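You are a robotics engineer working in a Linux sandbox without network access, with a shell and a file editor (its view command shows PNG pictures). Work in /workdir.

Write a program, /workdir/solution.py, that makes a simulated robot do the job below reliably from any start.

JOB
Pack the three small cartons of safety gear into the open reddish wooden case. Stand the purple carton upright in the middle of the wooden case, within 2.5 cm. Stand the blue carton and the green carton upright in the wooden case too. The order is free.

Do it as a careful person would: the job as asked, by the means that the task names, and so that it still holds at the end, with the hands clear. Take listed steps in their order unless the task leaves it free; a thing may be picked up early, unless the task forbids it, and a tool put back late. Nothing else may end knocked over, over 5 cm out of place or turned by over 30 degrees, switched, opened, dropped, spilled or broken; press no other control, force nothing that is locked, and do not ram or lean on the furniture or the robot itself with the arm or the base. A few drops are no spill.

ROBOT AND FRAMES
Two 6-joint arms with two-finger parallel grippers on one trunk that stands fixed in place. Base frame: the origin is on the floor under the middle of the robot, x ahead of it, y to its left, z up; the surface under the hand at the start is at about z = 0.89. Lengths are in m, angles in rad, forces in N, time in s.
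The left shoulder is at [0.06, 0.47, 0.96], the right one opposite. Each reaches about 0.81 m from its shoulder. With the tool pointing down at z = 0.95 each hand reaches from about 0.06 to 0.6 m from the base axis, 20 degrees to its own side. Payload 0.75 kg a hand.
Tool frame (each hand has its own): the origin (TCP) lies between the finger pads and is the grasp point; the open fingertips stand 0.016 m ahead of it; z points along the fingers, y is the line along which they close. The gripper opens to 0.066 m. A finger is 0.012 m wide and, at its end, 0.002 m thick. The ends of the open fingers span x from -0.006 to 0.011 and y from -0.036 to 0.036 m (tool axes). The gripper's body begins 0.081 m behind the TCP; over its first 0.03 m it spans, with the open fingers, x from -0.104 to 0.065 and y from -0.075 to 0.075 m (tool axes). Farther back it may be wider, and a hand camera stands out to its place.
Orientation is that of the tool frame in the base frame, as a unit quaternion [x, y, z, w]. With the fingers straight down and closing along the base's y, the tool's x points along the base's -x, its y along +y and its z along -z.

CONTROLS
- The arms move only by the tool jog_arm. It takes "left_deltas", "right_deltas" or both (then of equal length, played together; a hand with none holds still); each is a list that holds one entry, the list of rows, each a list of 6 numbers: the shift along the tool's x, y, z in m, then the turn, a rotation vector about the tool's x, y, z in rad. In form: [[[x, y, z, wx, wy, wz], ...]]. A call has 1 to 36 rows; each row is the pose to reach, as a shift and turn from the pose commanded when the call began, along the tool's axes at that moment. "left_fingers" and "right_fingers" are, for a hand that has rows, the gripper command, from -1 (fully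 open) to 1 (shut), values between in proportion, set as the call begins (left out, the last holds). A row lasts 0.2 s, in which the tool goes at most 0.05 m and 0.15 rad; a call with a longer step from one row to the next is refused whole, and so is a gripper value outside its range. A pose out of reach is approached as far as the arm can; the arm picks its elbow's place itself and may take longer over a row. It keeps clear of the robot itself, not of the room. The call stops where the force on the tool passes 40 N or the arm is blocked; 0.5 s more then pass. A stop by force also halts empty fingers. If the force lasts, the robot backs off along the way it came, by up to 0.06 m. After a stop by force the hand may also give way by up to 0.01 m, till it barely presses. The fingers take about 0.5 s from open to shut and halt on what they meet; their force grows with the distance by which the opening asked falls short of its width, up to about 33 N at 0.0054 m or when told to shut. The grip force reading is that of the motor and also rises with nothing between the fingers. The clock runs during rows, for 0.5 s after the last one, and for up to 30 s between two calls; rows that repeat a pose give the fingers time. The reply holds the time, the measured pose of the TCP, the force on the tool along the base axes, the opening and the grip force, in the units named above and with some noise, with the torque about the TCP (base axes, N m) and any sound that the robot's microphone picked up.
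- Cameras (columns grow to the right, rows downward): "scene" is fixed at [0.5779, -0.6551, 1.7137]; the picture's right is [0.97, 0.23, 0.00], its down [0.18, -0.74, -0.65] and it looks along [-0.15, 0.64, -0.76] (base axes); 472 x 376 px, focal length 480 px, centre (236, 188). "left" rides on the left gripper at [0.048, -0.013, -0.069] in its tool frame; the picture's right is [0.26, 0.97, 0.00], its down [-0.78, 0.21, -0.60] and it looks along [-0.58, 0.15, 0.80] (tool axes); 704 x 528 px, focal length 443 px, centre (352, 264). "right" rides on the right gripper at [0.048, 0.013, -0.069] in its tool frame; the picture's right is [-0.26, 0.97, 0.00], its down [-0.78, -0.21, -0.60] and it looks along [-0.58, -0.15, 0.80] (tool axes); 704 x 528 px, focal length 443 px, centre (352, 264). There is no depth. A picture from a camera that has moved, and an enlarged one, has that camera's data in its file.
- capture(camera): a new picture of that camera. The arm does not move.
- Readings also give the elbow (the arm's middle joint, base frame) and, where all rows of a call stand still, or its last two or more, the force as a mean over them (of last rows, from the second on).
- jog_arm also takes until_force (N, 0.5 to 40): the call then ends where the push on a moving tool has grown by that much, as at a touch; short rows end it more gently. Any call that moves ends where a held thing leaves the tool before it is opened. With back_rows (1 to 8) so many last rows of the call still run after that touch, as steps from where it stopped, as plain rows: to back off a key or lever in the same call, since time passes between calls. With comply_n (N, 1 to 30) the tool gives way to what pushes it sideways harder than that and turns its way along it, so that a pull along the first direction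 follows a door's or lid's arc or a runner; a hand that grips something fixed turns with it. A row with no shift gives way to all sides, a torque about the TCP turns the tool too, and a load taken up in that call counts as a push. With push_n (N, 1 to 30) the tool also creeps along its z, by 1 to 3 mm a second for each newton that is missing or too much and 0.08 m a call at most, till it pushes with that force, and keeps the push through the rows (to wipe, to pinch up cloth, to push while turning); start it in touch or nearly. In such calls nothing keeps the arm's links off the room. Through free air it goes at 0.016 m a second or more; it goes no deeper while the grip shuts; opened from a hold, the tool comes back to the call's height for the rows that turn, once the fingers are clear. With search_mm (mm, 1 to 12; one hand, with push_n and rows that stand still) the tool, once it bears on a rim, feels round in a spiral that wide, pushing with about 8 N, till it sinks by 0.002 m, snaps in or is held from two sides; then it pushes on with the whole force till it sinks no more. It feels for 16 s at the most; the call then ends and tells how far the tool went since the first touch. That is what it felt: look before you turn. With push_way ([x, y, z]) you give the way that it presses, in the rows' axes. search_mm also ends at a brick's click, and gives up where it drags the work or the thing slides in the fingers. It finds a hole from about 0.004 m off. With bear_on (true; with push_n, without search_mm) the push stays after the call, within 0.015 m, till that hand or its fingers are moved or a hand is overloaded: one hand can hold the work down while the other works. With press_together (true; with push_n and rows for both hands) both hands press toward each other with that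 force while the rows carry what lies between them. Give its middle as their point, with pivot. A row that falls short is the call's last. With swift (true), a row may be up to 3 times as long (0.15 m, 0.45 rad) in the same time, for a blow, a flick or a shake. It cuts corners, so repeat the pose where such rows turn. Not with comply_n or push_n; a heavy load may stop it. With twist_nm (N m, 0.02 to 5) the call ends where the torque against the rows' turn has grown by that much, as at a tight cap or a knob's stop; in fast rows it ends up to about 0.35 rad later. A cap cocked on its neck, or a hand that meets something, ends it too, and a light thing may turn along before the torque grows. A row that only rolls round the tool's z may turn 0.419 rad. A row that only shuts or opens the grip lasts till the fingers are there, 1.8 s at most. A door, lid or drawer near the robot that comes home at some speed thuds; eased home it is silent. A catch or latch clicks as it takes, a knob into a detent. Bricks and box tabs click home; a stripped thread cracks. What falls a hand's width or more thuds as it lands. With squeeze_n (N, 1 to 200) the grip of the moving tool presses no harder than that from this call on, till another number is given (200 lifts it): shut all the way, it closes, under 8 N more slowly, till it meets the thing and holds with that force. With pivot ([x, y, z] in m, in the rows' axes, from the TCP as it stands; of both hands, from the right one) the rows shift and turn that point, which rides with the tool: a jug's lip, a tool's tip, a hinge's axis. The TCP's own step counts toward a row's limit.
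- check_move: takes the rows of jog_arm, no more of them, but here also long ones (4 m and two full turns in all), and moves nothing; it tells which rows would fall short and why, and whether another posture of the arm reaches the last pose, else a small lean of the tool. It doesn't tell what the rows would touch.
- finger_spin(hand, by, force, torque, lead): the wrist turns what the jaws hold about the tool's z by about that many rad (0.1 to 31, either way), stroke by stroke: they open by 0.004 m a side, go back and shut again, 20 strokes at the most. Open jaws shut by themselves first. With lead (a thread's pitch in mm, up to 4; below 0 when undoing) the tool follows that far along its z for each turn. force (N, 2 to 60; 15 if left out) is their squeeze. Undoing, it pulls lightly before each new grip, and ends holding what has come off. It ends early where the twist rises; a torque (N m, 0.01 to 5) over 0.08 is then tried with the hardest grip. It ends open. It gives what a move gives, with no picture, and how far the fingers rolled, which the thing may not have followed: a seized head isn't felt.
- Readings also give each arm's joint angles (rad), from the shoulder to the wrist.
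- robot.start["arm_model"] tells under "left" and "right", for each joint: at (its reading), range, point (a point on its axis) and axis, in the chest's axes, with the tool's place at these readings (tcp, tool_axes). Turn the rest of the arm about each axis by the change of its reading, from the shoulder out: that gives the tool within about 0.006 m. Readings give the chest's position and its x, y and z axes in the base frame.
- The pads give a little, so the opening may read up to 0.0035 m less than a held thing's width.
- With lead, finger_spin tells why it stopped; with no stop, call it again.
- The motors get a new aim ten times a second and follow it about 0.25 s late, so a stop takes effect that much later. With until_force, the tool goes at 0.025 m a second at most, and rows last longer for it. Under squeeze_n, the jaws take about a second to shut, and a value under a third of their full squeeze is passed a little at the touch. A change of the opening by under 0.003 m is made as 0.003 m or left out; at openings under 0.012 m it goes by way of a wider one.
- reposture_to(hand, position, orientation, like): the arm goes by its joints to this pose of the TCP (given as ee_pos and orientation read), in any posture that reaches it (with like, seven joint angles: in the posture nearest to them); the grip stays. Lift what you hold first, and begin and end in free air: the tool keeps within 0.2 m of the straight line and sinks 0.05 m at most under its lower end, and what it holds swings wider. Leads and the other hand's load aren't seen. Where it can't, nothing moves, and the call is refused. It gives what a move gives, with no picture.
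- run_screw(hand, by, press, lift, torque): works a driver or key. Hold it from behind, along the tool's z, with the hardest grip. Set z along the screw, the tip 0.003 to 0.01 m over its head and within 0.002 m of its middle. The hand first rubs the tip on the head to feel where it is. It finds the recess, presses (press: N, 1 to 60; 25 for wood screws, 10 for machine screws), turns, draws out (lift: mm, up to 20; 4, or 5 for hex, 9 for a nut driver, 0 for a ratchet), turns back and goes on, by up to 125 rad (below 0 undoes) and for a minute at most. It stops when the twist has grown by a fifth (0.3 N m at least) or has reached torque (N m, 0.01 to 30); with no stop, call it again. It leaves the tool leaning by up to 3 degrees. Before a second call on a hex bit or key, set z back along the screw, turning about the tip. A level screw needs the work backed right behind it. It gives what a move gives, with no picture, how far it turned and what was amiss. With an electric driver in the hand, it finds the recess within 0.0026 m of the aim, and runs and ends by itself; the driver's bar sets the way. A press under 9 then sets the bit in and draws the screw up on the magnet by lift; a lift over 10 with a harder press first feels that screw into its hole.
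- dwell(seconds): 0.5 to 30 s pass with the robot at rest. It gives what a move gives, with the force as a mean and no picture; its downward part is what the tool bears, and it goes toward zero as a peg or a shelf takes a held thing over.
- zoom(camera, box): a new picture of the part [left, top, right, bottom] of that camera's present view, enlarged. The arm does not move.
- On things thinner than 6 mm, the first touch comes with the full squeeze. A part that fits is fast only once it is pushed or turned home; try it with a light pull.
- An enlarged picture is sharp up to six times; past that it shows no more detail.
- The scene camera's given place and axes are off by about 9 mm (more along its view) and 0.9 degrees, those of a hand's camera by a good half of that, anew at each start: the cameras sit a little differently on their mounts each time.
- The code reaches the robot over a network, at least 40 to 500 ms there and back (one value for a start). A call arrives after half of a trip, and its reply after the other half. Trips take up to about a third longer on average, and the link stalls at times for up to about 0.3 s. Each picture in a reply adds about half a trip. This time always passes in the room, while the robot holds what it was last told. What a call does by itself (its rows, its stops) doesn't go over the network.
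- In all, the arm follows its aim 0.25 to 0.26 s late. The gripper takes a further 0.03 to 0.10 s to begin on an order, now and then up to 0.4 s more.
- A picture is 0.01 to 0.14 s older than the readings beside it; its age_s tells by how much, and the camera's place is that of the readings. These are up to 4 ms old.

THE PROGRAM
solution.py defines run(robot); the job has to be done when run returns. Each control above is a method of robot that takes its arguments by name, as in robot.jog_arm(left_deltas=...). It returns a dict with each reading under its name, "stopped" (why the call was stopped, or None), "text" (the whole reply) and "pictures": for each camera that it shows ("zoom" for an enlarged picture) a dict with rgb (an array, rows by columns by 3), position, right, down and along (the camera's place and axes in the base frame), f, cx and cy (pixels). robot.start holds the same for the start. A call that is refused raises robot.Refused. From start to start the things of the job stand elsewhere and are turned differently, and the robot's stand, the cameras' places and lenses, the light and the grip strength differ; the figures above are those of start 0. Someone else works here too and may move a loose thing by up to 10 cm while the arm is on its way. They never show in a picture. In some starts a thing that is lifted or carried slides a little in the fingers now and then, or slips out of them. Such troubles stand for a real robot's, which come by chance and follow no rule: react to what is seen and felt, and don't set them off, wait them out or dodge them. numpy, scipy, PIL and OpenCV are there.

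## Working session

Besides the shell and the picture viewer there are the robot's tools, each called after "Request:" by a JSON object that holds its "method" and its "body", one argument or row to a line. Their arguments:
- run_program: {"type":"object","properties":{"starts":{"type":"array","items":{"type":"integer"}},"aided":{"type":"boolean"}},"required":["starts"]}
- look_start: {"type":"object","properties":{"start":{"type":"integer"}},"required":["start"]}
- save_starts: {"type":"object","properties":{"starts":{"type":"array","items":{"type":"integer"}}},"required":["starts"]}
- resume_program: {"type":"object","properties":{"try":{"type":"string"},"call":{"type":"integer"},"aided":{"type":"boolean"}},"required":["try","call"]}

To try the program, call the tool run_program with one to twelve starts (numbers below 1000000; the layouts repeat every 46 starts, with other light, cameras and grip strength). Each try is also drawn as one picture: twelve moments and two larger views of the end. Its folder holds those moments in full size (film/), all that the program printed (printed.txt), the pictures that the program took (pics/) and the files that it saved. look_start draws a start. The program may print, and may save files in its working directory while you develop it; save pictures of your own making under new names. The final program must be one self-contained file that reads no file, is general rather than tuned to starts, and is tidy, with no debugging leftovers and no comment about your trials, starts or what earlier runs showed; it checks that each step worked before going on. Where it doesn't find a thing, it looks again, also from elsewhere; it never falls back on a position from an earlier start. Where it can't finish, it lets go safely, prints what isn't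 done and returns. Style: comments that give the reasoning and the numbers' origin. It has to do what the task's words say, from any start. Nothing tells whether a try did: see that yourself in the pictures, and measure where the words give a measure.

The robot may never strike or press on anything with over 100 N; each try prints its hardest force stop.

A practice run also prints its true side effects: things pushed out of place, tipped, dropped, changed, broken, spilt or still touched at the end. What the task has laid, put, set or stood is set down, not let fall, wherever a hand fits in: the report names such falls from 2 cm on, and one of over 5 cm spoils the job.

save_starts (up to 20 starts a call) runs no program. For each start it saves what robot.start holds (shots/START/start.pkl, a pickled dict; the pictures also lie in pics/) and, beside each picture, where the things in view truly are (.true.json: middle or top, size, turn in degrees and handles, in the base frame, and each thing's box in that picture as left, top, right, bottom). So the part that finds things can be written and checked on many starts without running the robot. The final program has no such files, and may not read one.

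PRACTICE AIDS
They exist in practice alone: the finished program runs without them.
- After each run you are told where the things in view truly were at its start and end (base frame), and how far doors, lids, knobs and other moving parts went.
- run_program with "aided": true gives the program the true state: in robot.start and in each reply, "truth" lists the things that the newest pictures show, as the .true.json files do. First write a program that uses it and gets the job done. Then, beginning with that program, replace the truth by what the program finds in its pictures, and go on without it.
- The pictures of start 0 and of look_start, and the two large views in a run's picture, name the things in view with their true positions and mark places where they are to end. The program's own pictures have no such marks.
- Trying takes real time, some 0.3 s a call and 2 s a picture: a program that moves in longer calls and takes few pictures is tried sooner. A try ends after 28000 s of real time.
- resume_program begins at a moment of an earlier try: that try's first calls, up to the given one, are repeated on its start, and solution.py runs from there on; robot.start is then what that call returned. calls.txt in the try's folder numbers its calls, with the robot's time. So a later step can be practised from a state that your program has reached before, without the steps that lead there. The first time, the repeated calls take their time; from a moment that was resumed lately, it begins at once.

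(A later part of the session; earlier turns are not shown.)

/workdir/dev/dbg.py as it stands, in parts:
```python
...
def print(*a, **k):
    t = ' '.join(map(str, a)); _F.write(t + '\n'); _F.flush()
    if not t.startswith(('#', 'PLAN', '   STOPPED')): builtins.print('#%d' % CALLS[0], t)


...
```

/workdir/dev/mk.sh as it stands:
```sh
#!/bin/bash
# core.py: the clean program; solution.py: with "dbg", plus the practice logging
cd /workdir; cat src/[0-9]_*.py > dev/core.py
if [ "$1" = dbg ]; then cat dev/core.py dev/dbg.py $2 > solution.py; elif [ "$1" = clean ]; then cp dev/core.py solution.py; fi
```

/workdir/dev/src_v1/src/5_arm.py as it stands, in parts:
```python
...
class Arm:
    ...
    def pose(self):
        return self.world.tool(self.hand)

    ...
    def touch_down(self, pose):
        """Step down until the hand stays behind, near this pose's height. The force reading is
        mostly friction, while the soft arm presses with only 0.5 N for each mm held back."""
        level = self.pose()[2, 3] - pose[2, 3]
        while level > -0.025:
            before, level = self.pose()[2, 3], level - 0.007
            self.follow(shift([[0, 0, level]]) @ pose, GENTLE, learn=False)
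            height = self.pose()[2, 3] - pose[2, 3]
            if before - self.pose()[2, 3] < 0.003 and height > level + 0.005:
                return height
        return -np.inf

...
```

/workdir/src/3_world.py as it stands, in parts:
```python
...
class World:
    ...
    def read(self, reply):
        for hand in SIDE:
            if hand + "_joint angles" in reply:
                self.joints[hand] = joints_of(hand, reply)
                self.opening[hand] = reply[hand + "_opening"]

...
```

```bash
cd /workdir && python - <<'E'
import re,glob,numpy as np
seqs=[]
for d in sorted(glob.glob('runs/01[56]_*')+glob.glob('runs/02[3-6]_*')+glob.glob('runs/030_*')):
    cur=[]
    try: L=open(d+'/trace.txt').read().splitlines()
    except: continue
    for l in L:
        m=re.match(r'#(\d+)\s+[lr] t\d+ n1 to \[\s*(-?\d+)\s+(-?\d+)\s+(\d+)\] miss \[(.*?)\].*open ([\d.]+).* nl',l)
        if m and float(m[6])<45: cur.append((int(m[4]),float(m[5].split()[2]),m[1]))
        else:
            if len(cur)>1: seqs.append((d,cur))
            cur=[]
print(len(seqs),'set-downs')
first=[];early=[]
for d,c in seqs:
    down=[c[0]]+[b for a,b in zip(c,c[1:]) if b[0]<a[0]-5]
    first.append(down[0][1])
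    if any(x[1]>8 for x in down[:-1]): early.append((d[5:],[x[:2] for x in down]))
print('lag in the first step, still in the air: pct',np.percentile(first,[1,50,95,99,100]).round(1))
for e in early: print(e)
E
```

```text
198 set-downs
lag in the first step, still in the air: pct [-3.5  0.6  4.2  5.1  7.5]
('016_start40', [(1004, -0.3), (997, 4.5), (990, 8.3), (983, 12.3)])
('026_start12', [(970, 4.2), (963, 4.1), (956, 6.2), (949, 9.3), (942, 17.2)])
('026_start33', [(978, 3.4), (971, 5.1), (964, 6.6), (957, 9.4), (950, 15.2)])
('030_start210', [(986, -2.0), (979, 2.4), (972, 6.2), (965, 9.1), (958, 11.9), (951, 12.1)])
('030_start226', [(951, 3.2), (944, 5.6), (937, 6.2), (930, 8.7), (923, 14.1)])
```

```bash
cd /workdir && python - <<'E'
p='src/5_arm.py'; s=open(p).read()
old='''            if before - self.pose()[2, 3] < 0.003 and height > level + 0.005:
                return height
'''
new='''            # A carton that slides up in the fingers lets the hand sink on, but further behind
            # than the joints' friction alone would leave it.
            stalled = before - self.pose()[2, 3] < 0.003
            if height - level > (0.005 if stalled else 0.009):
                return height
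'''
assert old in s; open(p,'w').write(s.replace(old,new))
E
bash dev/mk.sh clean && python -c "import solution" && diff dev/final_v1.py solution.py; md5sum solution.py
```

```text
549c549
< SLIDE = 0.015       # sigma of a slide in the fingers; three of them take a carton out
---
> SLIDE = 0.015       # sigma of a slide in the fingers; three or four of them take a carton out
853,854c853,855
< # far the fingertips reach down from the carton's top. Leaning the hand adds up to 0.19 of
< # reach, but lowers the camera towards the rim, which only a shallower grip makes up for.
---
> # far the fingertips reach down from the carton's top. The deepest grip leaves 15 mm between
> # the carton and the gripper's body. Leaning the hand adds up to 0.19 of reach, but lowers
> # the camera towards the rim, which only a shallower grip makes up for.
856c857
<               (lean / 50) ** 2 + back / 0.02 + np.exp((3 * SLIDE - depth - 0.016 * np.cos(lean * DEG)) / 0.008))
---
>               (lean / 50) ** 2 + back / 0.02 + np.exp(4 - (depth + 0.016 * np.cos(lean * DEG)) / SLIDE))
858c859
<          for depth in (0.04, 0.033, 0.026, 0.018) for back in (0, 0.015)]
---
>          for depth in (0.052, 0.046, 0.04, 0.033, 0.026, 0.018) for back in (0, 0.015)]
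1229c1230,1233
<             if before - self.pose()[2, 3] < 0.003 and height > level + 0.005:
---
>             # A carton that slides up in the fingers lets the hand sink on, but further behind
>             # than the joints' friction alone would leave it.
>             stalled = before - self.pose()[2, 3] < 0.003
>             if height - level > (0.005 if stalled else 0.009):
1412,1413c1416,1418
<         slid = norm((inv(world.local(name)) - grip.pose)[:3, 3])
<         if on_bench and slid > min(0.015, CARTON[2] / 2 - grip.pose[2, 3]):
---
>         held = Grip(grip.hand, inv(world.local(name)), 0)
>         slid = norm((held.pose - grip.pose)[:3, 3])
>         if on_bench and slid > 0.015:
1415c1420,1424
<             self.step([])
---
>             # It may hang by the very fingertips, so it goes straight back down if there is room.
>             if self.cost(name, held, self.origin) < allowed + DETOUR:
>                 self.set_down(arm, self.origin @ held.pose)
>             else:
>                 self.step([])
4fa94e501f17d232e26eb4122e83b1ce  solution.py
```

Request:
{"method": "run_program", "body": {
  "starts": [300,301,302,303,304,305,306,307,308,309,310,311],
  "aided": false
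}}

```text
start 300: the program ran to its end; ended at 190 s after 162 calls; force stops 0; side effects: none; picture: runs/031_start300/film.png
truly, at the start (base frame, m): box of mask filters middle [0.344, 0.044, 0.94], turned 90.0 degrees; cherry box top [0.619, 0.123, 0.9], turned -128.0 degrees; box of nitrile gloves middle [0.446, -0.185, 0.94], turned -124.0 degrees; box of lens wipes middle [0.366, 0.135, 0.94], turned 164.0 degrees; cherry box middle [0.619, 0.123, 0.925], turned -128.0 degrees
truly, at the end (base frame, m): box of mask filters middle [0.619, 0.135, 0.95], turned 172.0 degrees; cherry box top [0.619, 0.123, 0.9], turned -128.0 degrees; box of nitrile gloves middle [0.581, 0.202, 0.95], turned -22.0 degrees; box of lens wipes middle [0.651, 0.062, 0.95], turned 127.0 degrees; wrench middle [0.439, -0.68, 0.893], turned 20.0 degrees
All cartons are packed.

start 301: the program ran to its end; ended at 269 s after 224 calls; force stops 0; side effects: none; picture: runs/031_start301/film.png
truly, at the start (base frame, m): box of mask filters middle [0.389, -0.214, 0.94], turned 90.0 degrees; cherry box top [0.664, -0.287, 0.9], turned 91.0 degrees; box of nitrile gloves middle [0.418, -0.348, 0.94], turned 84.0 degrees; box of lens wipes middle [0.527, 0.087, 0.94], turned -46.0 degrees
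truly, at the end (base frame, m): box of mask filters middle [0.651, -0.294, 0.95], turned -158.0 degrees; cherry box top [0.664, -0.287, 0.9], turned 91.0 degrees; box of nitrile gloves middle [0.576, -0.331, 0.95], turned 91.0 degrees; box of lens wipes middle [0.595, -0.249, 0.95], turned -166.0 degrees
Trying anew: the way to the blue carton's spot is not as planned
All cartons are packed.

start 302: the program ran to its end; ended at 148 s after 132 calls; force stops 0; side effects: none; picture: runs/031_start302/film.png
truly, at the start (base frame, m): box of mask filters middle [0.288, 0.039, 0.94], turned 90.0 degrees; cherry box top [0.613, 0.066, 0.9], turned 5.0 degrees; box of nitrile gloves middle [0.405, -0.189, 0.94], turned -78.0 degrees; box of lens wipes middle [0.306, 0.275, 0.94], turned -150.0 degrees; cherry box middle [0.613, 0.066, 0.925], turned 5.0 degrees
truly, at the end (base frame, m): box of mask filters middle [0.614, 0.066, 0.95], turned 125.0 degrees; cherry box top [0.613, 0.066, 0.9], turned 5.0 degrees; box of nitrile gloves middle [0.579, -0.017, 0.95], turned -131.0 degrees; box of lens wipes middle [0.567, 0.144, 0.95], turned -175.0 degrees; wrench middle [0.389, -0.68, 0.893], turned 20.0 degrees
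All cartons are packed.

start 303: the program ran to its end; ended at 201 s after 164 calls; force stops 0; side effects: none; picture: runs/031_start303/film.png
truly, at the start (base frame, m): box of mask filters middle [0.384, -0.028, 0.94], turned 90.0 degrees; cherry box top [0.681, 0.124, 0.9], turned 131.0 degrees; box of nitrile gloves middle [0.53, -0.152, 0.94], turned 153.0 degrees; box of lens wipes middle [0.33, 0.125, 0.94], turned 123.0 degrees; cherry box middle [0.681, 0.124, 0.925], turned 131.0 degrees
truly, at the end (base frame, m): box of mask filters middle [0.68, 0.123, 0.95], turned 131.0 degrees; box of nitrile gloves middle [0.707, 0.199, 0.95], turned -49.0 degrees; box of lens wipes middle [0.604, 0.108, 0.95], turned 132.0 degrees
All cartons are packed.

start 304: the program ran to its end; ended at 215 s after 130 calls; force stops 0; side effects: none; picture: runs/031_start304/film.png
truly, at the start (base frame, m): box of mask filters middle [0.382, -0.051, 0.94], turned 90.0 degrees; cherry box top [0.658, -0.124, 0.9], turned -9.0 degrees; box of nitrile gloves middle [0.378, -0.219, 0.94], turned -41.0 degrees; box of lens wipes middle [0.478, 0.137, 0.94], turned 174.0 degrees; cherry box middle [0.658, -0.124, 0.925], turned -9.0 degrees
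truly, at the end (base frame, m): box of mask filters middle [0.657, -0.124, 0.95], turned 50.0 degrees; box of nitrile gloves middle [0.606, -0.196, 0.95], turned -9.0 degrees; box of lens wipes middle [0.632, -0.031, 0.95], turned 157.0 degrees; hex bolt middle [0.397, 0.548, 0.898], turned 40.0 degrees; sanding blank middle [0.59, 0.504, 0.905], turned 70.0 degrees; cedar offcut middle [0.298, 0.75, 0.899], turned 87.0 degrees
truly, parts that move: tailstock crank turns from 0 (shut) to 1440 (open) degrees: 0 at the start, 0 to 0 on the way, 0 at the end
All cartons are packed.

start 305: the program ran to its end; ended at 165 s after 130 calls; force stops 0; side effects: none; picture: runs/031_start305/film.png
truly, at the start (base frame, m): box of mask filters middle [0.315, -0.064, 0.94], turned 90.0 degrees; cherry box top [0.609, -0.016, 0.9], turned -13.0 degrees; box of nitrile gloves middle [0.478, -0.288, 0.94], turned -26.0 degrees; box of lens wipes middle [0.304, 0.126, 0.94], turned -140.0 degrees; cherry box middle [0.609, -0.016, 0.925], turned -13.0 degrees
truly, at the end (base frame, m): box of mask filters middle [0.608, -0.013, 0.95], turned 46.0 degrees; cherry box top [0.609, -0.016, 0.9], turned -13.0 degrees; box of nitrile gloves middle [0.622, -0.091, 0.95], turned 46.0 degrees; box of lens wipes middle [0.592, 0.071, 0.95], turned 1.0 degrees; wrench middle [0.389, -0.68, 0.893], turned 20.0 degrees
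All cartons are packed.

start 306: the program ran to its end; ended at 163 s after 124 calls; force stops 0; side effects: none; picture: runs/031_start306/film.png
truly, at the start (base frame, m): box of mask filters middle [0.319, 0.044, 0.94], turned 90.0 degrees; cherry box top [0.588, -0.014, 0.9], turned 138.0 degrees; box of nitrile gloves middle [0.322, -0.078, 0.94], turned 38.0 degrees; box of lens wipes middle [0.382, 0.054, 0.94], turned 88.0 degrees; cherry box middle [0.588, -0.014, 0.925], turned 138.0 degrees
truly, at the end (base frame, m): box of mask filters middle [0.584, -0.016, 0.95], turned 138.0 degrees; cherry box top [0.588, -0.014, 0.9], turned 138.0 degrees; box of nitrile gloves middle [0.52, -0.059, 0.95], turned 47.0 degrees; box of lens wipes middle [0.64, 0.057, 0.95], turned 138.0 degrees; hex bolt middle [0.397, 0.648, 0.898], turned 40.0 degrees; sanding blank middle [0.553, 0.52, 0.905], turned 70.0 degrees
All cartons are packed.

start 307: the program ran to its end; ended at 223 s after 148 calls; force stops 0; side effects: none; picture: runs/031_start307/film.png
truly, at the start (base frame, m): box of mask filters middle [0.305, -0.043, 0.94], turned 90.0 degrees; cherry box top [0.646, 0.118, 0.9], turned -171.0 degrees; box of nitrile gloves middle [0.307, -0.206, 0.94], turned 116.0 degrees; box of lens wipes middle [0.41, 0.088, 0.94], turned -27.0 degrees; cherry box middle [0.646, 0.118, 0.925], turned -171.0 degrees
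truly, at the end (base frame, m): box of mask filters middle [0.648, 0.118, 0.95], turned 129.0 degrees; box of nitrile gloves middle [0.626, 0.044, 0.95], turned 160.0 degrees; box of lens wipes middle [0.595, 0.187, 0.95], turned 8.0 degrees; sanding blank middle [0.59, 0.57, 0.905], turned 70.0 degrees
The purple carton has slid by 0.015 m; it is set down to be taken anew.
All cartons are packed.

start 308: the program ran to its end; ended at 160 s after 129 calls; force stops 0; side effects: none; picture: runs/031_start308/film.png
truly, at the start (base frame, m): box of mask filters middle [0.416, -0.103, 0.94], turned 90.0 degrees; cherry box top [0.591, -0.003, 0.9], turned 10.0 degrees; box of nitrile gloves middle [0.331, -0.093, 0.94], turned -167.0 degrees; box of lens wipes middle [0.376, 0.132, 0.94], turned 38.0 degrees; cherry box middle [0.591, -0.003, 0.925], turned 10.0 degrees
truly, at the end (base frame, m): box of mask filters middle [0.593, -0.003, 0.95], turned 131.0 degrees; cherry box top [0.591, -0.003, 0.9], turned 10.0 degrees; box of nitrile gloves middle [0.579, -0.096, 0.95], turned 174.0 degrees; box of lens wipes middle [0.609, 0.08, 0.95], turned -65.0 degrees; hex bolt middle [0.447, 0.698, 0.898], turned 40.0 degrees; sanding blank middle [0.589, 0.57, 0.905], turned 70.0 degrees
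All cartons are packed.

start 309: the program ran to its end; ended at 294 s after 184 calls; force stops 0; side effects: none; picture: runs/031_start309/film.png
truly, at the start (base frame, m): box of mask filters middle [0.396, 0.146, 0.94], turned 90.0 degrees; cherry box top [0.605, 0.02, 0.9], turned 86.0 degrees; box of nitrile gloves middle [0.33, -0.083, 0.94], turned -13.0 degrees; box of lens wipes middle [0.468, 0.355, 0.94], turned -73.0 degrees; cherry box middle [0.605, 0.02, 0.925], turned 86.0 degrees
truly, at the end (base frame, m): box of mask filters middle [0.575, 0.039, 0.95], turned 27.0 degrees; box of nitrile gloves middle [0.659, -0.02, 0.95], turned 56.0 degrees; box of lens wipes middle [0.524, -0.016, 0.95], turned -34.0 degrees
Trying anew: the case one is not to be seen where it was
The green carton has slid by 0.017 m; it is set down to be taken anew.
Trying anew: the case one is not to be seen where it was
Not done: purple not packed.

start 310: the program ran to its end; ended at 175 s after 140 calls; force stops 0; side effects: none; picture: runs/031_start310/film.png
truly, at the start (base frame, m): box of mask filters middle [0.267, 0.021, 0.94], turned 90.0 degrees; cherry box top [0.47, 0.097, 0.9], turned -133.0 degrees; box of nitrile gloves middle [0.332, -0.169, 0.94], turned -134.0 degrees; box of lens wipes middle [0.266, 0.17, 0.94], turned 90.0 degrees; cherry box middle [0.47, 0.097, 0.925], turned -133.0 degrees
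truly, at the end (base frame, m): box of mask filters middle [0.472, 0.098, 0.95], turned 122.0 degrees; cherry box top [0.47, 0.097, 0.9], turned -133.0 degrees; box of nitrile gloves middle [0.494, 0.021, 0.95], turned -133.0 degrees; box of lens wipes middle [0.393, 0.116, 0.95], turned 122.0 degrees; sanding blank middle [0.446, 0.62, 0.905], turned 70.0 degrees; cherry box middle [0.47, 0.097, 0.925], turned -133.0 degrees
The purple carton has slid by 0.032 m; it is set down to be taken anew.
All cartons are packed.

start 311: the program ran to its end; ended at 162 s after 127 calls; force stops 0; side effects: none; picture: runs/031_start311/film.png
truly, at the start (base frame, m): box of mask filters middle [0.464, -0.011, 0.94], turned 90.0 degrees; cherry box top [0.672, -0.048, 0.9], turned 2.0 degrees; box of nitrile gloves middle [0.391, -0.341, 0.94], turned 30.0 degrees; box of lens wipes middle [0.35, 0.0, 0.94], turned -160.0 degrees; cherry box middle [0.672, -0.048, 0.925], turned 2.0 degrees
truly, at the end (base frame, m): box of mask filters middle [0.672, -0.049, 0.95], turned 61.0 degrees; box of nitrile gloves middle [0.632, -0.125, 0.95], turned 2.0 degrees; box of lens wipes middle [0.63, 0.033, 0.95], turned 137.0 degrees; sanding blank middle [0.64, 0.435, 0.905], turned 70.0 degrees
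All cartons are packed.
```

View /workdir/runs/031_start309/film.png

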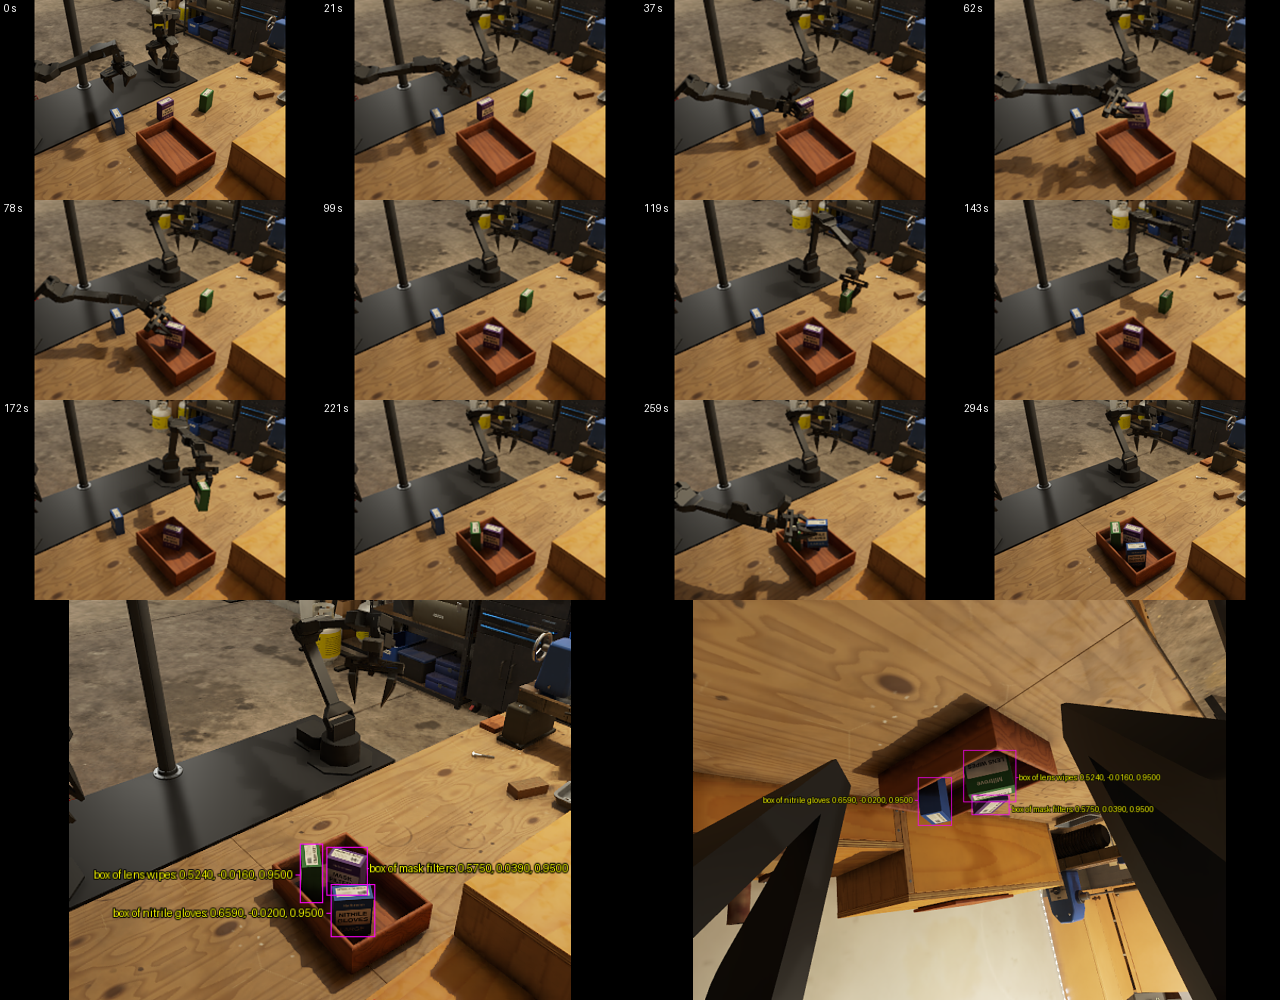

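```bash
cd /workdir && cp solution.py dev/final_v2.py && bash dev/mk.sh dbg && cat dev/replay.py dev/ov.py dev/reg.sh; ls runs/031_start309/pics | grep png | tr '\n' ' '
```

```text
"""replay.py run k1,k2..: feed a logged run's pictures to the present World; draw overlays at these calls"""
import sys,pickle,time;sys.path.insert(0,'dev')
import core
from core import *
from PIL import Image
NAMES = {'box of mask filters': 'purple', 'box of nitrile gloves': 'blue', 'box of lens wipes': 'green', 'cherry box': 'case'}
def tru(r): return {NAMES[x['name']]:x for x in r.get('truth') or [] if x['name'] in NAMES and 'centre' in x}
def overlay(W,cam,shot,before=None):
    p=Picture(shot,1,W.red[cam])
    if cam!='scene': p.hide_fingers(W.view(cam,'fingers'),W.opening[cam],5)
    p.sort_colours(before or {});im=np.zeros_like(p.rgb);im[p.wood]=(200,180,120);im[p.grey]=(70,70,70)
    for n,col in dict(case=(200,60,20),purple=(170,0,220),blue=(0,90,255),green=(0,220,0)).items(): im[p.masks[n]]=col
    out=[]
    for I in (np.clip(p.rgb*1.2,0,255),im):
        k=600/I.shape[1];I=cv2.resize(I.astype(np.uint8),None,fx=k,fy=k)
        for views,c in ((before or {},(255,255,0)),({n:W.view(cam,n) for n in W.known()},(0,255,255))):
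            for n,v in views.items():
                P,_,_=p.outline(n,v,[])
                for u in p.project(apply(v,P)): cv2.circle(I,tuple(int(x) for x in (u+.5)*k),1,c,-1)
        out.append(cv2.copyMakeBorder(I[:480],0,max(0,480-I.shape[0]),0,0,cv2.BORDER_CONSTANT))
    return np.vstack(out)
def line(W,seen,T):
    o=[];worst=0
    for n in THINGS:
        if n not in W.known(): o.append(n[0]+'?');continue
        P=W.pose(n);tag=(n[0].upper() if n in seen else n[0])+('*' if W.holder[n] else '')
        if n in T:
            d=(P[:3,3]-T[n]['centre'])*1e3;y=(np.degrees(yaw_of(P))-T[n].get('yaw',0)+90)%180-90;tag+='(%.0f,%.0f,%.0f;%.0f)'%(*d,y)
        if W.holder[n]: tag+='[l%.0f s%.0f]'%(np.degrees(np.arcsin(W.local(n)[2,0])),W.hang_sigma(n)*1e3)
        if abs(P[2,2])<.9: tag+='LYING'
        o.append(tag)
    return ' '.join(o)
def replay(run,show=(),quiet=False,each=None):
    L=pickle.load(open(f'runs/{run}/log.pkl','rb'));W=World(L[0][2]);ims=[];moved=False
    for k,(n,a,r) in enumerate(L):
        if k and n not in ('capture','zoom'):
            W.read(r);moved=True
            for h in SIDE:
                held=[x for x in CARTONS if W.holder[x]==h];f=a.get(h+'_fingers')
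                ok=-.007<W.opening[h]-.04<.003
                if f==1 and ok and not held and W.standing():
                    x=min((x for x in W.standing() if x!='case'),key=lambda x:norm((W.pose(x)-W.tool(h))[:3,3]));W.hold(x,h)
                elif held and not ok:
                    if f is not None and W.pose(held[0])[2,3]<.96: W.rest(held[0],W.pose(held[0]),RESTING*[.15,.15,1,1,1,.15])
                    else: W.forget(held[0])
            continue
        for x in CARTONS:
            if W.holder[x] and moved: W.allow_slide(x)
        moved=False
        for c in (('scene','left','right') if k==0 else r['pictures']):
            cam='scene' if c=='zoom' else c;shot=r['pictures'][c];before={x:W.view(cam,x) for x in W.known()}
            seen=W.observe(cam,shot)
            if not quiet: print(f'#{k} {cam}:',line(W,seen,tru(r)),flush=True)
            if each: each(k,cam,W,seen,tru(r),before)
            if k in show: ims.append(overlay(W,cam,shot,before))
        if show and k>=max(show): break
    if ims: Image.fromarray(np.hstack(ims)).save('dev/a.png')
if __name__=='__main__': replay(sys.argv[1],[int(x) for x in sys.argv[2].split(',')] if len(sys.argv)>2 else ())
import sys,pickle;sys.path.insert(0,'dev')
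from replay import *
ims=[]
for s in map(int,sys.argv[1:]):
    d=pickle.load(open(f'shots/{s}/start.pkl','rb'));W=World(d);row=[]
    for c in ('scene','left','right'):
        before={x:W.view(c,x) for x in W.known()};print(W.observe(c,d['pictures'][c]));row.append(overlay(W,c,d['pictures'][c],before))
    ims.append(np.hstack(row));print(W.red)
Image.fromarray(np.vstack(ims)).save('dev/a.png')
#!/bin/bash
cd /workdir; A=$(ls dev/views_old | sed 's/.pkl//'); [ -n "$1" ] && A=$(ls runs | grep -E "$1")
python dev/grab.py $(echo "$A" | sed -n '1~2p') > /tmp/g1.txt 2>&1 &
python dev/grab.py $(echo "$A" | sed -n '2~2p') > /tmp/g2.txt 2>&1; wait; grep -h -A8 Traceback /tmp/g[12].txt | head -20
000_left.png 000_right.png 000_scene.png 006_left.png 007_right.png 008_zoom.png 013_zoom.png 014_right.png 017_zoom.png 018_right.png 020_right.png 027_right.png 036_left.png 037_zoom.png 038_right.png 041_left.png 042_zoom.png 043_right.png 045_left.png 046_right.png 047_zoom.png 050_left.png 051_zoom.png 053_right.png 059_left.png 060_zoom.png 062_right.png 072_zoom.png 073_right.png 078_zoom.png 079_left.png 082_zoom.png 083_left.png 086_left.png 090_left.png 094_right.png 095_zoom.png 096_left.png 111_zoom.png 112_left.png 114_zoom.png 115_left.png 119_left.png 122_left.png 126_right.png 127_zoom.png 128_left.png 133_right.png 134_zoom.png 135_left.png 136_left.png 137_right.png 138_zoom.png 141_right.png 142_zoom.png 143_left.png 145_right.png 146_zoom.png 147_left.png 152_right.png 153_zoom.png 154_left.png 165_zoom.png 166_left.png 172_zoom.png 173_right.png 175_zoom.png 177_right.png 179_right.png 183_right.png 187_left.png 188_zoom.png 189_right.png 193_left.png 194_zoom.png 195_right.png 198_left.png 199_zoom.png 200_right.png 211_zoom.png 212_right.png 216_left.png 217_right.png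 218_zoom.png 
```

Request:
{"method": "run_program", "body": {
  "starts": [309],
  "aided": true
}}

```text
start 309: the program ran to its end; ended at 321 s after 194 calls; force stops 0; side effects: none; picture: runs/032_start309/film.png
truly, at the start (base frame, m): box of mask filters middle [0.396, 0.146, 0.94], turned 90.0 degrees; cherry box top [0.605, 0.02, 0.9], turned 86.0 degrees; box of nitrile gloves middle [0.33, -0.083, 0.94], turned -13.0 degrees; box of lens wipes middle [0.468, 0.355, 0.94], turned -73.0 degrees; cherry box middle [0.605, 0.02, 0.925], turned 86.0 degrees
truly, at the end (base frame, m): box of mask filters middle [0.586, 0.034, 0.95], turned 25.0 degrees; cherry box top [0.605, 0.02, 0.9], turned 86.0 degrees; box of nitrile gloves middle [0.529, 0.075, 0.95], turned 11.0 degrees; box of lens wipes middle [0.525, -0.015, 0.95], turned -35.0 degrees
#28 Trying anew: the case one is not to be seen where it was
#76 Trying anew: the case one is not to be seen where it was
#126 Trying anew: the case one is not to be seen where it was
#194 All cartons are packed.
```

```bash
cd /workdir && grep -v "fingers" runs/032_start309/trace.txt | cut -c1-150 | head -90; python dev/ov.py 2>/dev/null; python dev/replay.py 032_start309 0 > /dev/null; cp dev/a.png dev/a0.png
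```

```text
#0 look scene: G(35,-28,-0;3)  cal  0.3s
#0 look left: C(58,9,0;1) P(21,10,0;1) G(25,19,-0;1)  cal l 0.3s
#0 look right: C(25,-35,0;-5) p(2,-10,0;-5) B(15,-10,-0;-4) g(25,-9,-0;-3)  cal lr 0.2s
#2   l t5 n60 to [ 280  380 1150] miss [0.5 0.3 0.6] 0.5deg F[8 0 7] open 66.0 q4 86
#4   r t10 n60 to [ 280 -380 1150] miss [ 1.8 -1.2 -2.4] 0.7deg F[9 3 9] open 66.0 q4 85
#5 look left: C<634,-9,925> P(2,-11,0;-4) b(20,-11,-0;-3) G(20,-9,-0;-2)  cal lr 0.3s
#6 look right: C<636,-6,925> p(4,-10,0;-3) B(25,-11,-0;-2) g(20,-6,-0;-2)  cal lr 0.2s
#7 look scene: c<636,-6,925> p(4,-10,0;-3) b(25,-11,-0;-2) G(20,-6,-0;-1)  cal lr 0.2s
PLAN purple right lean 60 d33 b15 to (-0,0) cost 0.1/4.0 4.7s
#8   r t22 n60 to [ 395   45 1070] miss [-2.7 -3.3 -3.7] 1.0deg F[-15 -22  -9] open 66.0 q4 68
#10 look scene: c(31,-25,0;-3) p(3,-9,0;-3) B(24,-10,-0;-2) G(19,-6,-1;-1)  cal lr 0.1s
#11 look right: C(31,-25,0;-3) P(37,-13,0;-3) b(25,-11,-0;-2) g(18,-6,-1;-1)  cal lr 0.3s
#12   r t27 n60 to [ 432  118 1047] miss [1.6 0.1 0.5] 0.1deg F[-17 -22  -4] open 66.0 q4 46
#13 look scene: c(31,-24,0;-3) p(37,-13,0;-3) B(25,-11,-0;-2) G(18,-6,-1;-1)  cal lr 0.1s
#14 look right: c(31,-24,0;-3) p(37,-13,0;-3) b(25,-11,-0;-2) G(44,-15,-0;-3)  cal lr 0.2s
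#15   r t30 n6 to [ 432  118 1025] miss [-0.7  0.7 -1.2] 0.4deg F[2 3 6] open 66.0 q4 47 nl
#16 look right: c(31,-24,0;-3) P(36,-14,0;-3) b(25,-11,-0;-2) G(45,-19,-0;-5)  cal lr 0.2s
#18   r t35 n14 to [432 117 957] miss [1.2 0.7 0.9] 0.5deg F[ 0 -1  5] open 66.0 q4 40 nl
#19 look right: c(31,-24,0;-3) P(36,-14,0;-3) b(25,-11,-0;-2) g(44,-20,-0;-5)  cal lr 0.1s
#21   r t42 n30 to [ 431  119 1098] miss [0.2 0.4 6.3] 0.8deg F[ 7 10 -4] open 38.3 q4 42
#22 look left: c(30,-23,0;-2) p*[-13,35,l60]?(32,-12,1;-4) b(24,-10,-0;-2) G(4,-5,0;-2)  cal lr 0.2s
#23 look scene: c(29,-23,0;-2) p*[-13,35,l60]?(32,-12,0;-4) B(24,-10,-0;-2) g(4,-5,0;-2)  cal lr 0.1s
#24 look right: c(29,-23,0;-2) P*[-15,36,l61](33,-11,1;-3) b(24,-10,-0;-2) g(4,-5,0;-2)  cal lr 0.1s
PLAN purple right lean 61 d36 b15 to (-0,0) cost 0.0/3.8 2.0s
#25   r t50 n60 to [ 621   -8 1094] miss [ 0.7 -0.1 -9. ] 1.5deg F[-12 -15  -3] open 38.3 q4 26
#26 look left: c(30,-22,0;-2) P*[-3,29,l60](20,-28,-4;-2) b(24,-10,-0;-2) G(5,-3,0;-1)  cal lr 0.2s
#27 look scene: c(29,-22,0;-2) p*[-3,29,l60](20,-28,-4;-2) B(24,-10,-0;-2) g(5,-3,0;-1)  cal lr 0.1s
#28 look right: c(29,-22,0;-2) p*[-3,29,l60](20,-27,-4;-2) b(24,-10,-0;-2) g(5,-3,0;-1)  cal lr 0.1s
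Trying anew: the case one is not to be seen where it was
#29   r t54 n6 to [ 621   -8 1107] miss [-0.3 -0.   0.7] 0.4deg F[18 25  2] open 38.3 q4 23
#30 look left: C(-2,-5,0;-1) P*[-3,28,l60](20,-26,-5;-2) b(23,-9,-0;-2) G(4,-2,0;-1)  cal lr 0.1s
#31 look right: c(-2,-5,0;-1) P*[-3,28,l60](20,-26,-5;-2) b(23,-9,-0;-2) g(4,-2,0;-1)  cal lr 0.1s
#32 look scene: c(-2,-5,0;-1) p*[-3,28,l60](20,-26,-5;-2) B(23,-9,-0;-2) g(4,-2,0;-1)  cal lr 0.1s
PLAN purple right lean 60 d28 b3 to (-0,0) cost 0.0/3.6 2.7s
#33   r t61 n60 to [ 599   15 1106] miss [-1.6 -0.  -0.5] 0.2deg F[ 0 -2 -9] open 38.3 q4 25
#34 look left: C(-3,-5,0;-1) p*[-3,28,l60]?(21,-24,-6;-1) b(23,-9,-0;-2) G(3,-2,0;-1)  cal lr 0.2s
#35 look scene: c(-3,-5,0;-1) p*[-3,28,l60]?(21,-24,-7;-1) b(23,-9,-0;-2) g(3,-2,0;-1)  cal lr 0.1s
#36 look right: c(-2,-4,0;-1) P*[-13,35,l58](28,-20,2;-1) b(23,-9,-0;-2) g(3,-2,0;-1)  cal lr 0.1s
#37   r t65 n1 to [ 591   11 1105] miss [ 0.4  1.9 -4.4] 0.4deg F[ 3  1 -8] open 38.3 q4 29
#38   r t66 n1 to [ 591   11 1105] miss [-0.9  1.   1.4] 0.3deg F[ 9 10 -4] open 38.3 q4 29
#39   r t70 n24 to [591  11 990] miss [ 2.1 -0.8  4.4] 0.5deg F[4 5 6] open 38.3 q4 36 nl
#40 look left: C(-3,-4,0;-1) p*[-13,35,l58]?(29,-22,3;-2) b(23,-9,-0;-2) G(3,-2,0;-1)  cal lr 0.2s
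#41 look scene: c(-3,-4,0;-1) p*[-13,35,l58]?(29,-22,4;-2) B(23,-9,-0;-1) g(3,-2,0;-1)  cal lr 0.1s
#42 look right: c(-3,-4,0;-1) P*[-14,36,l60](30,-22,4;-2) b(23,-9,-0;-1) g(3,-2,0;-1)  cal lr 0.1s
#43   r t74 n1 to [589  10 995] miss [ 2.1 -1.   0.6] 0.3deg F[19 25 -1] open 38.3 q4 33
#44   r t76 n5 to [589  10 977] miss [0.6 1.1 2.7] 0.4deg F[3 4 4] open 38.3 q4 30 nl
#45   r t77 n1 to [589  10 972] miss [0.3 0.2 3.1] 0.3deg F[5 7 7] open 38.3 q4 30 nl
#46   r t78 n1 to [589  10 965] miss [ 1.   1.  11.4] 1.0deg F[ 6  8 12] open 38.3 q4 30 nl
#47   r t79 n1 to [589  10 975] miss [-0.5  0.7  0.1] 0.7deg F[-15 -21  -2] open 38.3 q4 30 nl
#49   r t84 n15 to [ 589   11 1045] miss [0.1 0.3 2.3] 0.7deg F[-1  0 -7] open 66.0 q4 35
#50   r t86 n60 to [ 491  -34 1070] miss [1.2 2.5 2.5] 0.6deg F[ 4  5 -5] open 66.0 q4 69
#51 look scene: c(-2,-5,0;-1) P(22,-10,0;-1) B(24,-11,-0;-2) g(4,-3,0;-1)  cal lr 0.1s
#52 look right: c(-2,-5,0;-1) p(22,-10,0;-1) b(24,-11,-0;-2) g(4,-3,0;-1)  cal lr 0.3s
PLAN green left lean 40 d33 b15 to (50,80) cost 0.0/5.2 2.8s
#53   r t95 n60 to [ 280 -380 1150] miss [-1.2 -0.3  2.9] 0.6deg F[9 2 8] open 66.0 q4 86
#54   l t97 n60 to [ 453  419 1070] miss [-0.5 -0.4 -1.6] 0.6deg F[-13   0  -8] open 66.0 q4 89
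#56 look scene: c<603,15,925> P(21,-9,0;-0) b(24,-11,-0;-2) g(5,-3,0;-1)  cal lr 0.1s
#57 look left: C<600,16,925> P(-4,-5,-0;-2) b(24,-10,-0;-2) G(2,-2,0;-1)  cal lr 0.2s
#58   l t102 n60 to [ 466  368 1042] miss [-0.6  2.2 -3.3] 0.7deg F[0 0 5] open 66.0 q4 74
#59 look scene: c(-5,-4,0;-1) P(20,-8,0;1) b(23,-10,-0;-2) g(2,-2,0;-1)  cal lr 0.2s
#60 look left: C(-5,-5,0;-1) p(20,-8,0;1) b(24,-10,-0;-2) G(2,-2,0;-1)  cal lr 0.3s
#61   l t105 n1 to [ 466  367 1039] miss [-0.5 -2.2  1.3] 0.4deg F[12  2  0] open 66.0 q4 73
#62   l t106 n4 to [ 466  367 1025] miss [0.3 0.4 0.2] 0.3deg F[1 0 7] open 66.0 q4 72 nl
#63 look left: C(-6,-4,0;-1) p(20,-8,0;1) b(23,-10,-0;-2) G(2,-2,0;-1)  cal lr 0.2s
#65   l t112 n15 to [466 367 957] miss [ 1.2  0.2 -0. ] 0.5deg F[1 1 6] open 66.0 q4 63 nl
#66 look left: c(-6,-4,0;-1) p(20,-8,0;1) b(23,-10,-0;-2) G(2,-2,0;-1)  cal lr 0.1s
#68   l t118 n30 to [ 466  368 1098] miss [2.3 2.2 0.3] 0.5deg F[ 2 -1 -8] open 38.5 q4 82
#69 look right: c(-6,-5,0;-1) p(20,-8,0;1) B(23,-9,-0;-2) g*[-15,35,l40]?(1,-1,0;-0)  cal lr 0.2s
#70 look scene: c(-5,-4,0;-1) P(20,-8,0;1) B(23,-10,-0;-2) G*[-7,22,l41](0,8,-14;-0)  cal lr 0.1s
#71 look left: c(-5,-4,0;-1) p(18,-7,0;1) B(-4,1,-0;-1) G*[-18,34,l44](4,-2,-4;0)  cal lr 0.3s
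PLAN green left lean 44 d34 b18 to (50,80) cost 0.0/4.8 3.2s
#73   l t130 n60 to [ 507   69 1095] miss [-1.4  0.3 -4. ] 0.9deg F[-14  20  -8] open 38.5 q4 74
#74 look right: c(-5,-4,0;-1) p(18,-7,0;1) B(23,-6,-0;-2) g*[-18,34,l44]?(-2,-5,1;-0)  cal lr 0.2s
#75 look scene: c(-5,-3,0;-1) P(17,-6,0;1) b(22,-6,-0;-2) G*[-24,23,l40](7,-1,-7;0)  cal lr 0.1s
#76 look left: c(-5,-3,0;-1) p(17,-6,0;1) b(22,-6,-0;-2) g*[-24,23,l40](7,-1,-8;0)  cal lr 0.2s
Trying anew: the case one is not to be seen where it was
#77   l t134 n5 to [ 507   72 1110] miss [-1.   1.   5.4] 0.2deg F[ 0  0 -8] open 38.5 q4 74
#78 look left: c(-5,-3,0;-1) p(17,-6,0;1) b(22,-6,-0;-2) g*[-24,23,l40](8,-1,-8;-0)  cal lr 0.2s
#79 look right: C(21,-21,0;-2) p(17,-6,0;1) B(21,-3,-0;-2) g*[-24,23,l40](8,-1,-9;-0)  cal lr 0.2s
#80 look scene: C(18,-11,0;-1) P(17,-7,0;0) b(18,3,0;-1) G*[-23,23,l40](7,-1,-9;-1)  cal lr 0.1s
PLAN green left lean 40 d23 b23 to (-40,80) cost 0.0/19.4 2.0s
#81   l t142 n60 to [ 520  -11 1110] miss [ 1.5  1.3 -7.6] 1.4deg F[-16  16  -8] open 38.5 q4 48
#82 look right: C(18,-11,0;-1) p(17,-7,0;0) B(18,3,0;-1) g*[-23,23,l40]?(4,-8,-6;-1)  cal lr 0.2s
#83 look scene: c(17,-11,0;-1) P(16,-7,0;0) b(17,3,0;-1) G*[-20,20,l42](4,-2,-10;-0)  cal lr 0.1s
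#84 look left: c(17,-11,0;-1) p(16,-7,0;0) b(17,3,0;-1) g*[-20,20,l42](4,-2,-10;-0)  cal lr 0.2s
#85   l t146 n1 to [ 522  -13 1102] miss [ 1.1  1.3 -2.4] 0.8deg F[-17  18  -8] open 38.5 q4 48
#86   l t149 n21 to [ 522  -13 1005] miss [-0.5 -1.5  4.1] 0.9deg F[ 3 -3  5] open 38.5 q4 50 nl
#87 look right: C(17,-11,-0;-1) p(16,-7,0;0) B(17,4,0;-1) G*[-33,30,l41](13,-10,-1;0)  cal lr 0.2s
#88 look scene: c(17,-11,-0;-1) P(16,-7,0;0) b(17,4,0;-1) G*[-33,29,l41](14,-8,-1;0)  cal lr 0.1s
#89 look left: c(17,-11,-0;-1) p(16,-7,0;0) b(17,4,0;-1) g*[-33,29,l41](14,-8,-1;0)  cal lr 0.2s
```

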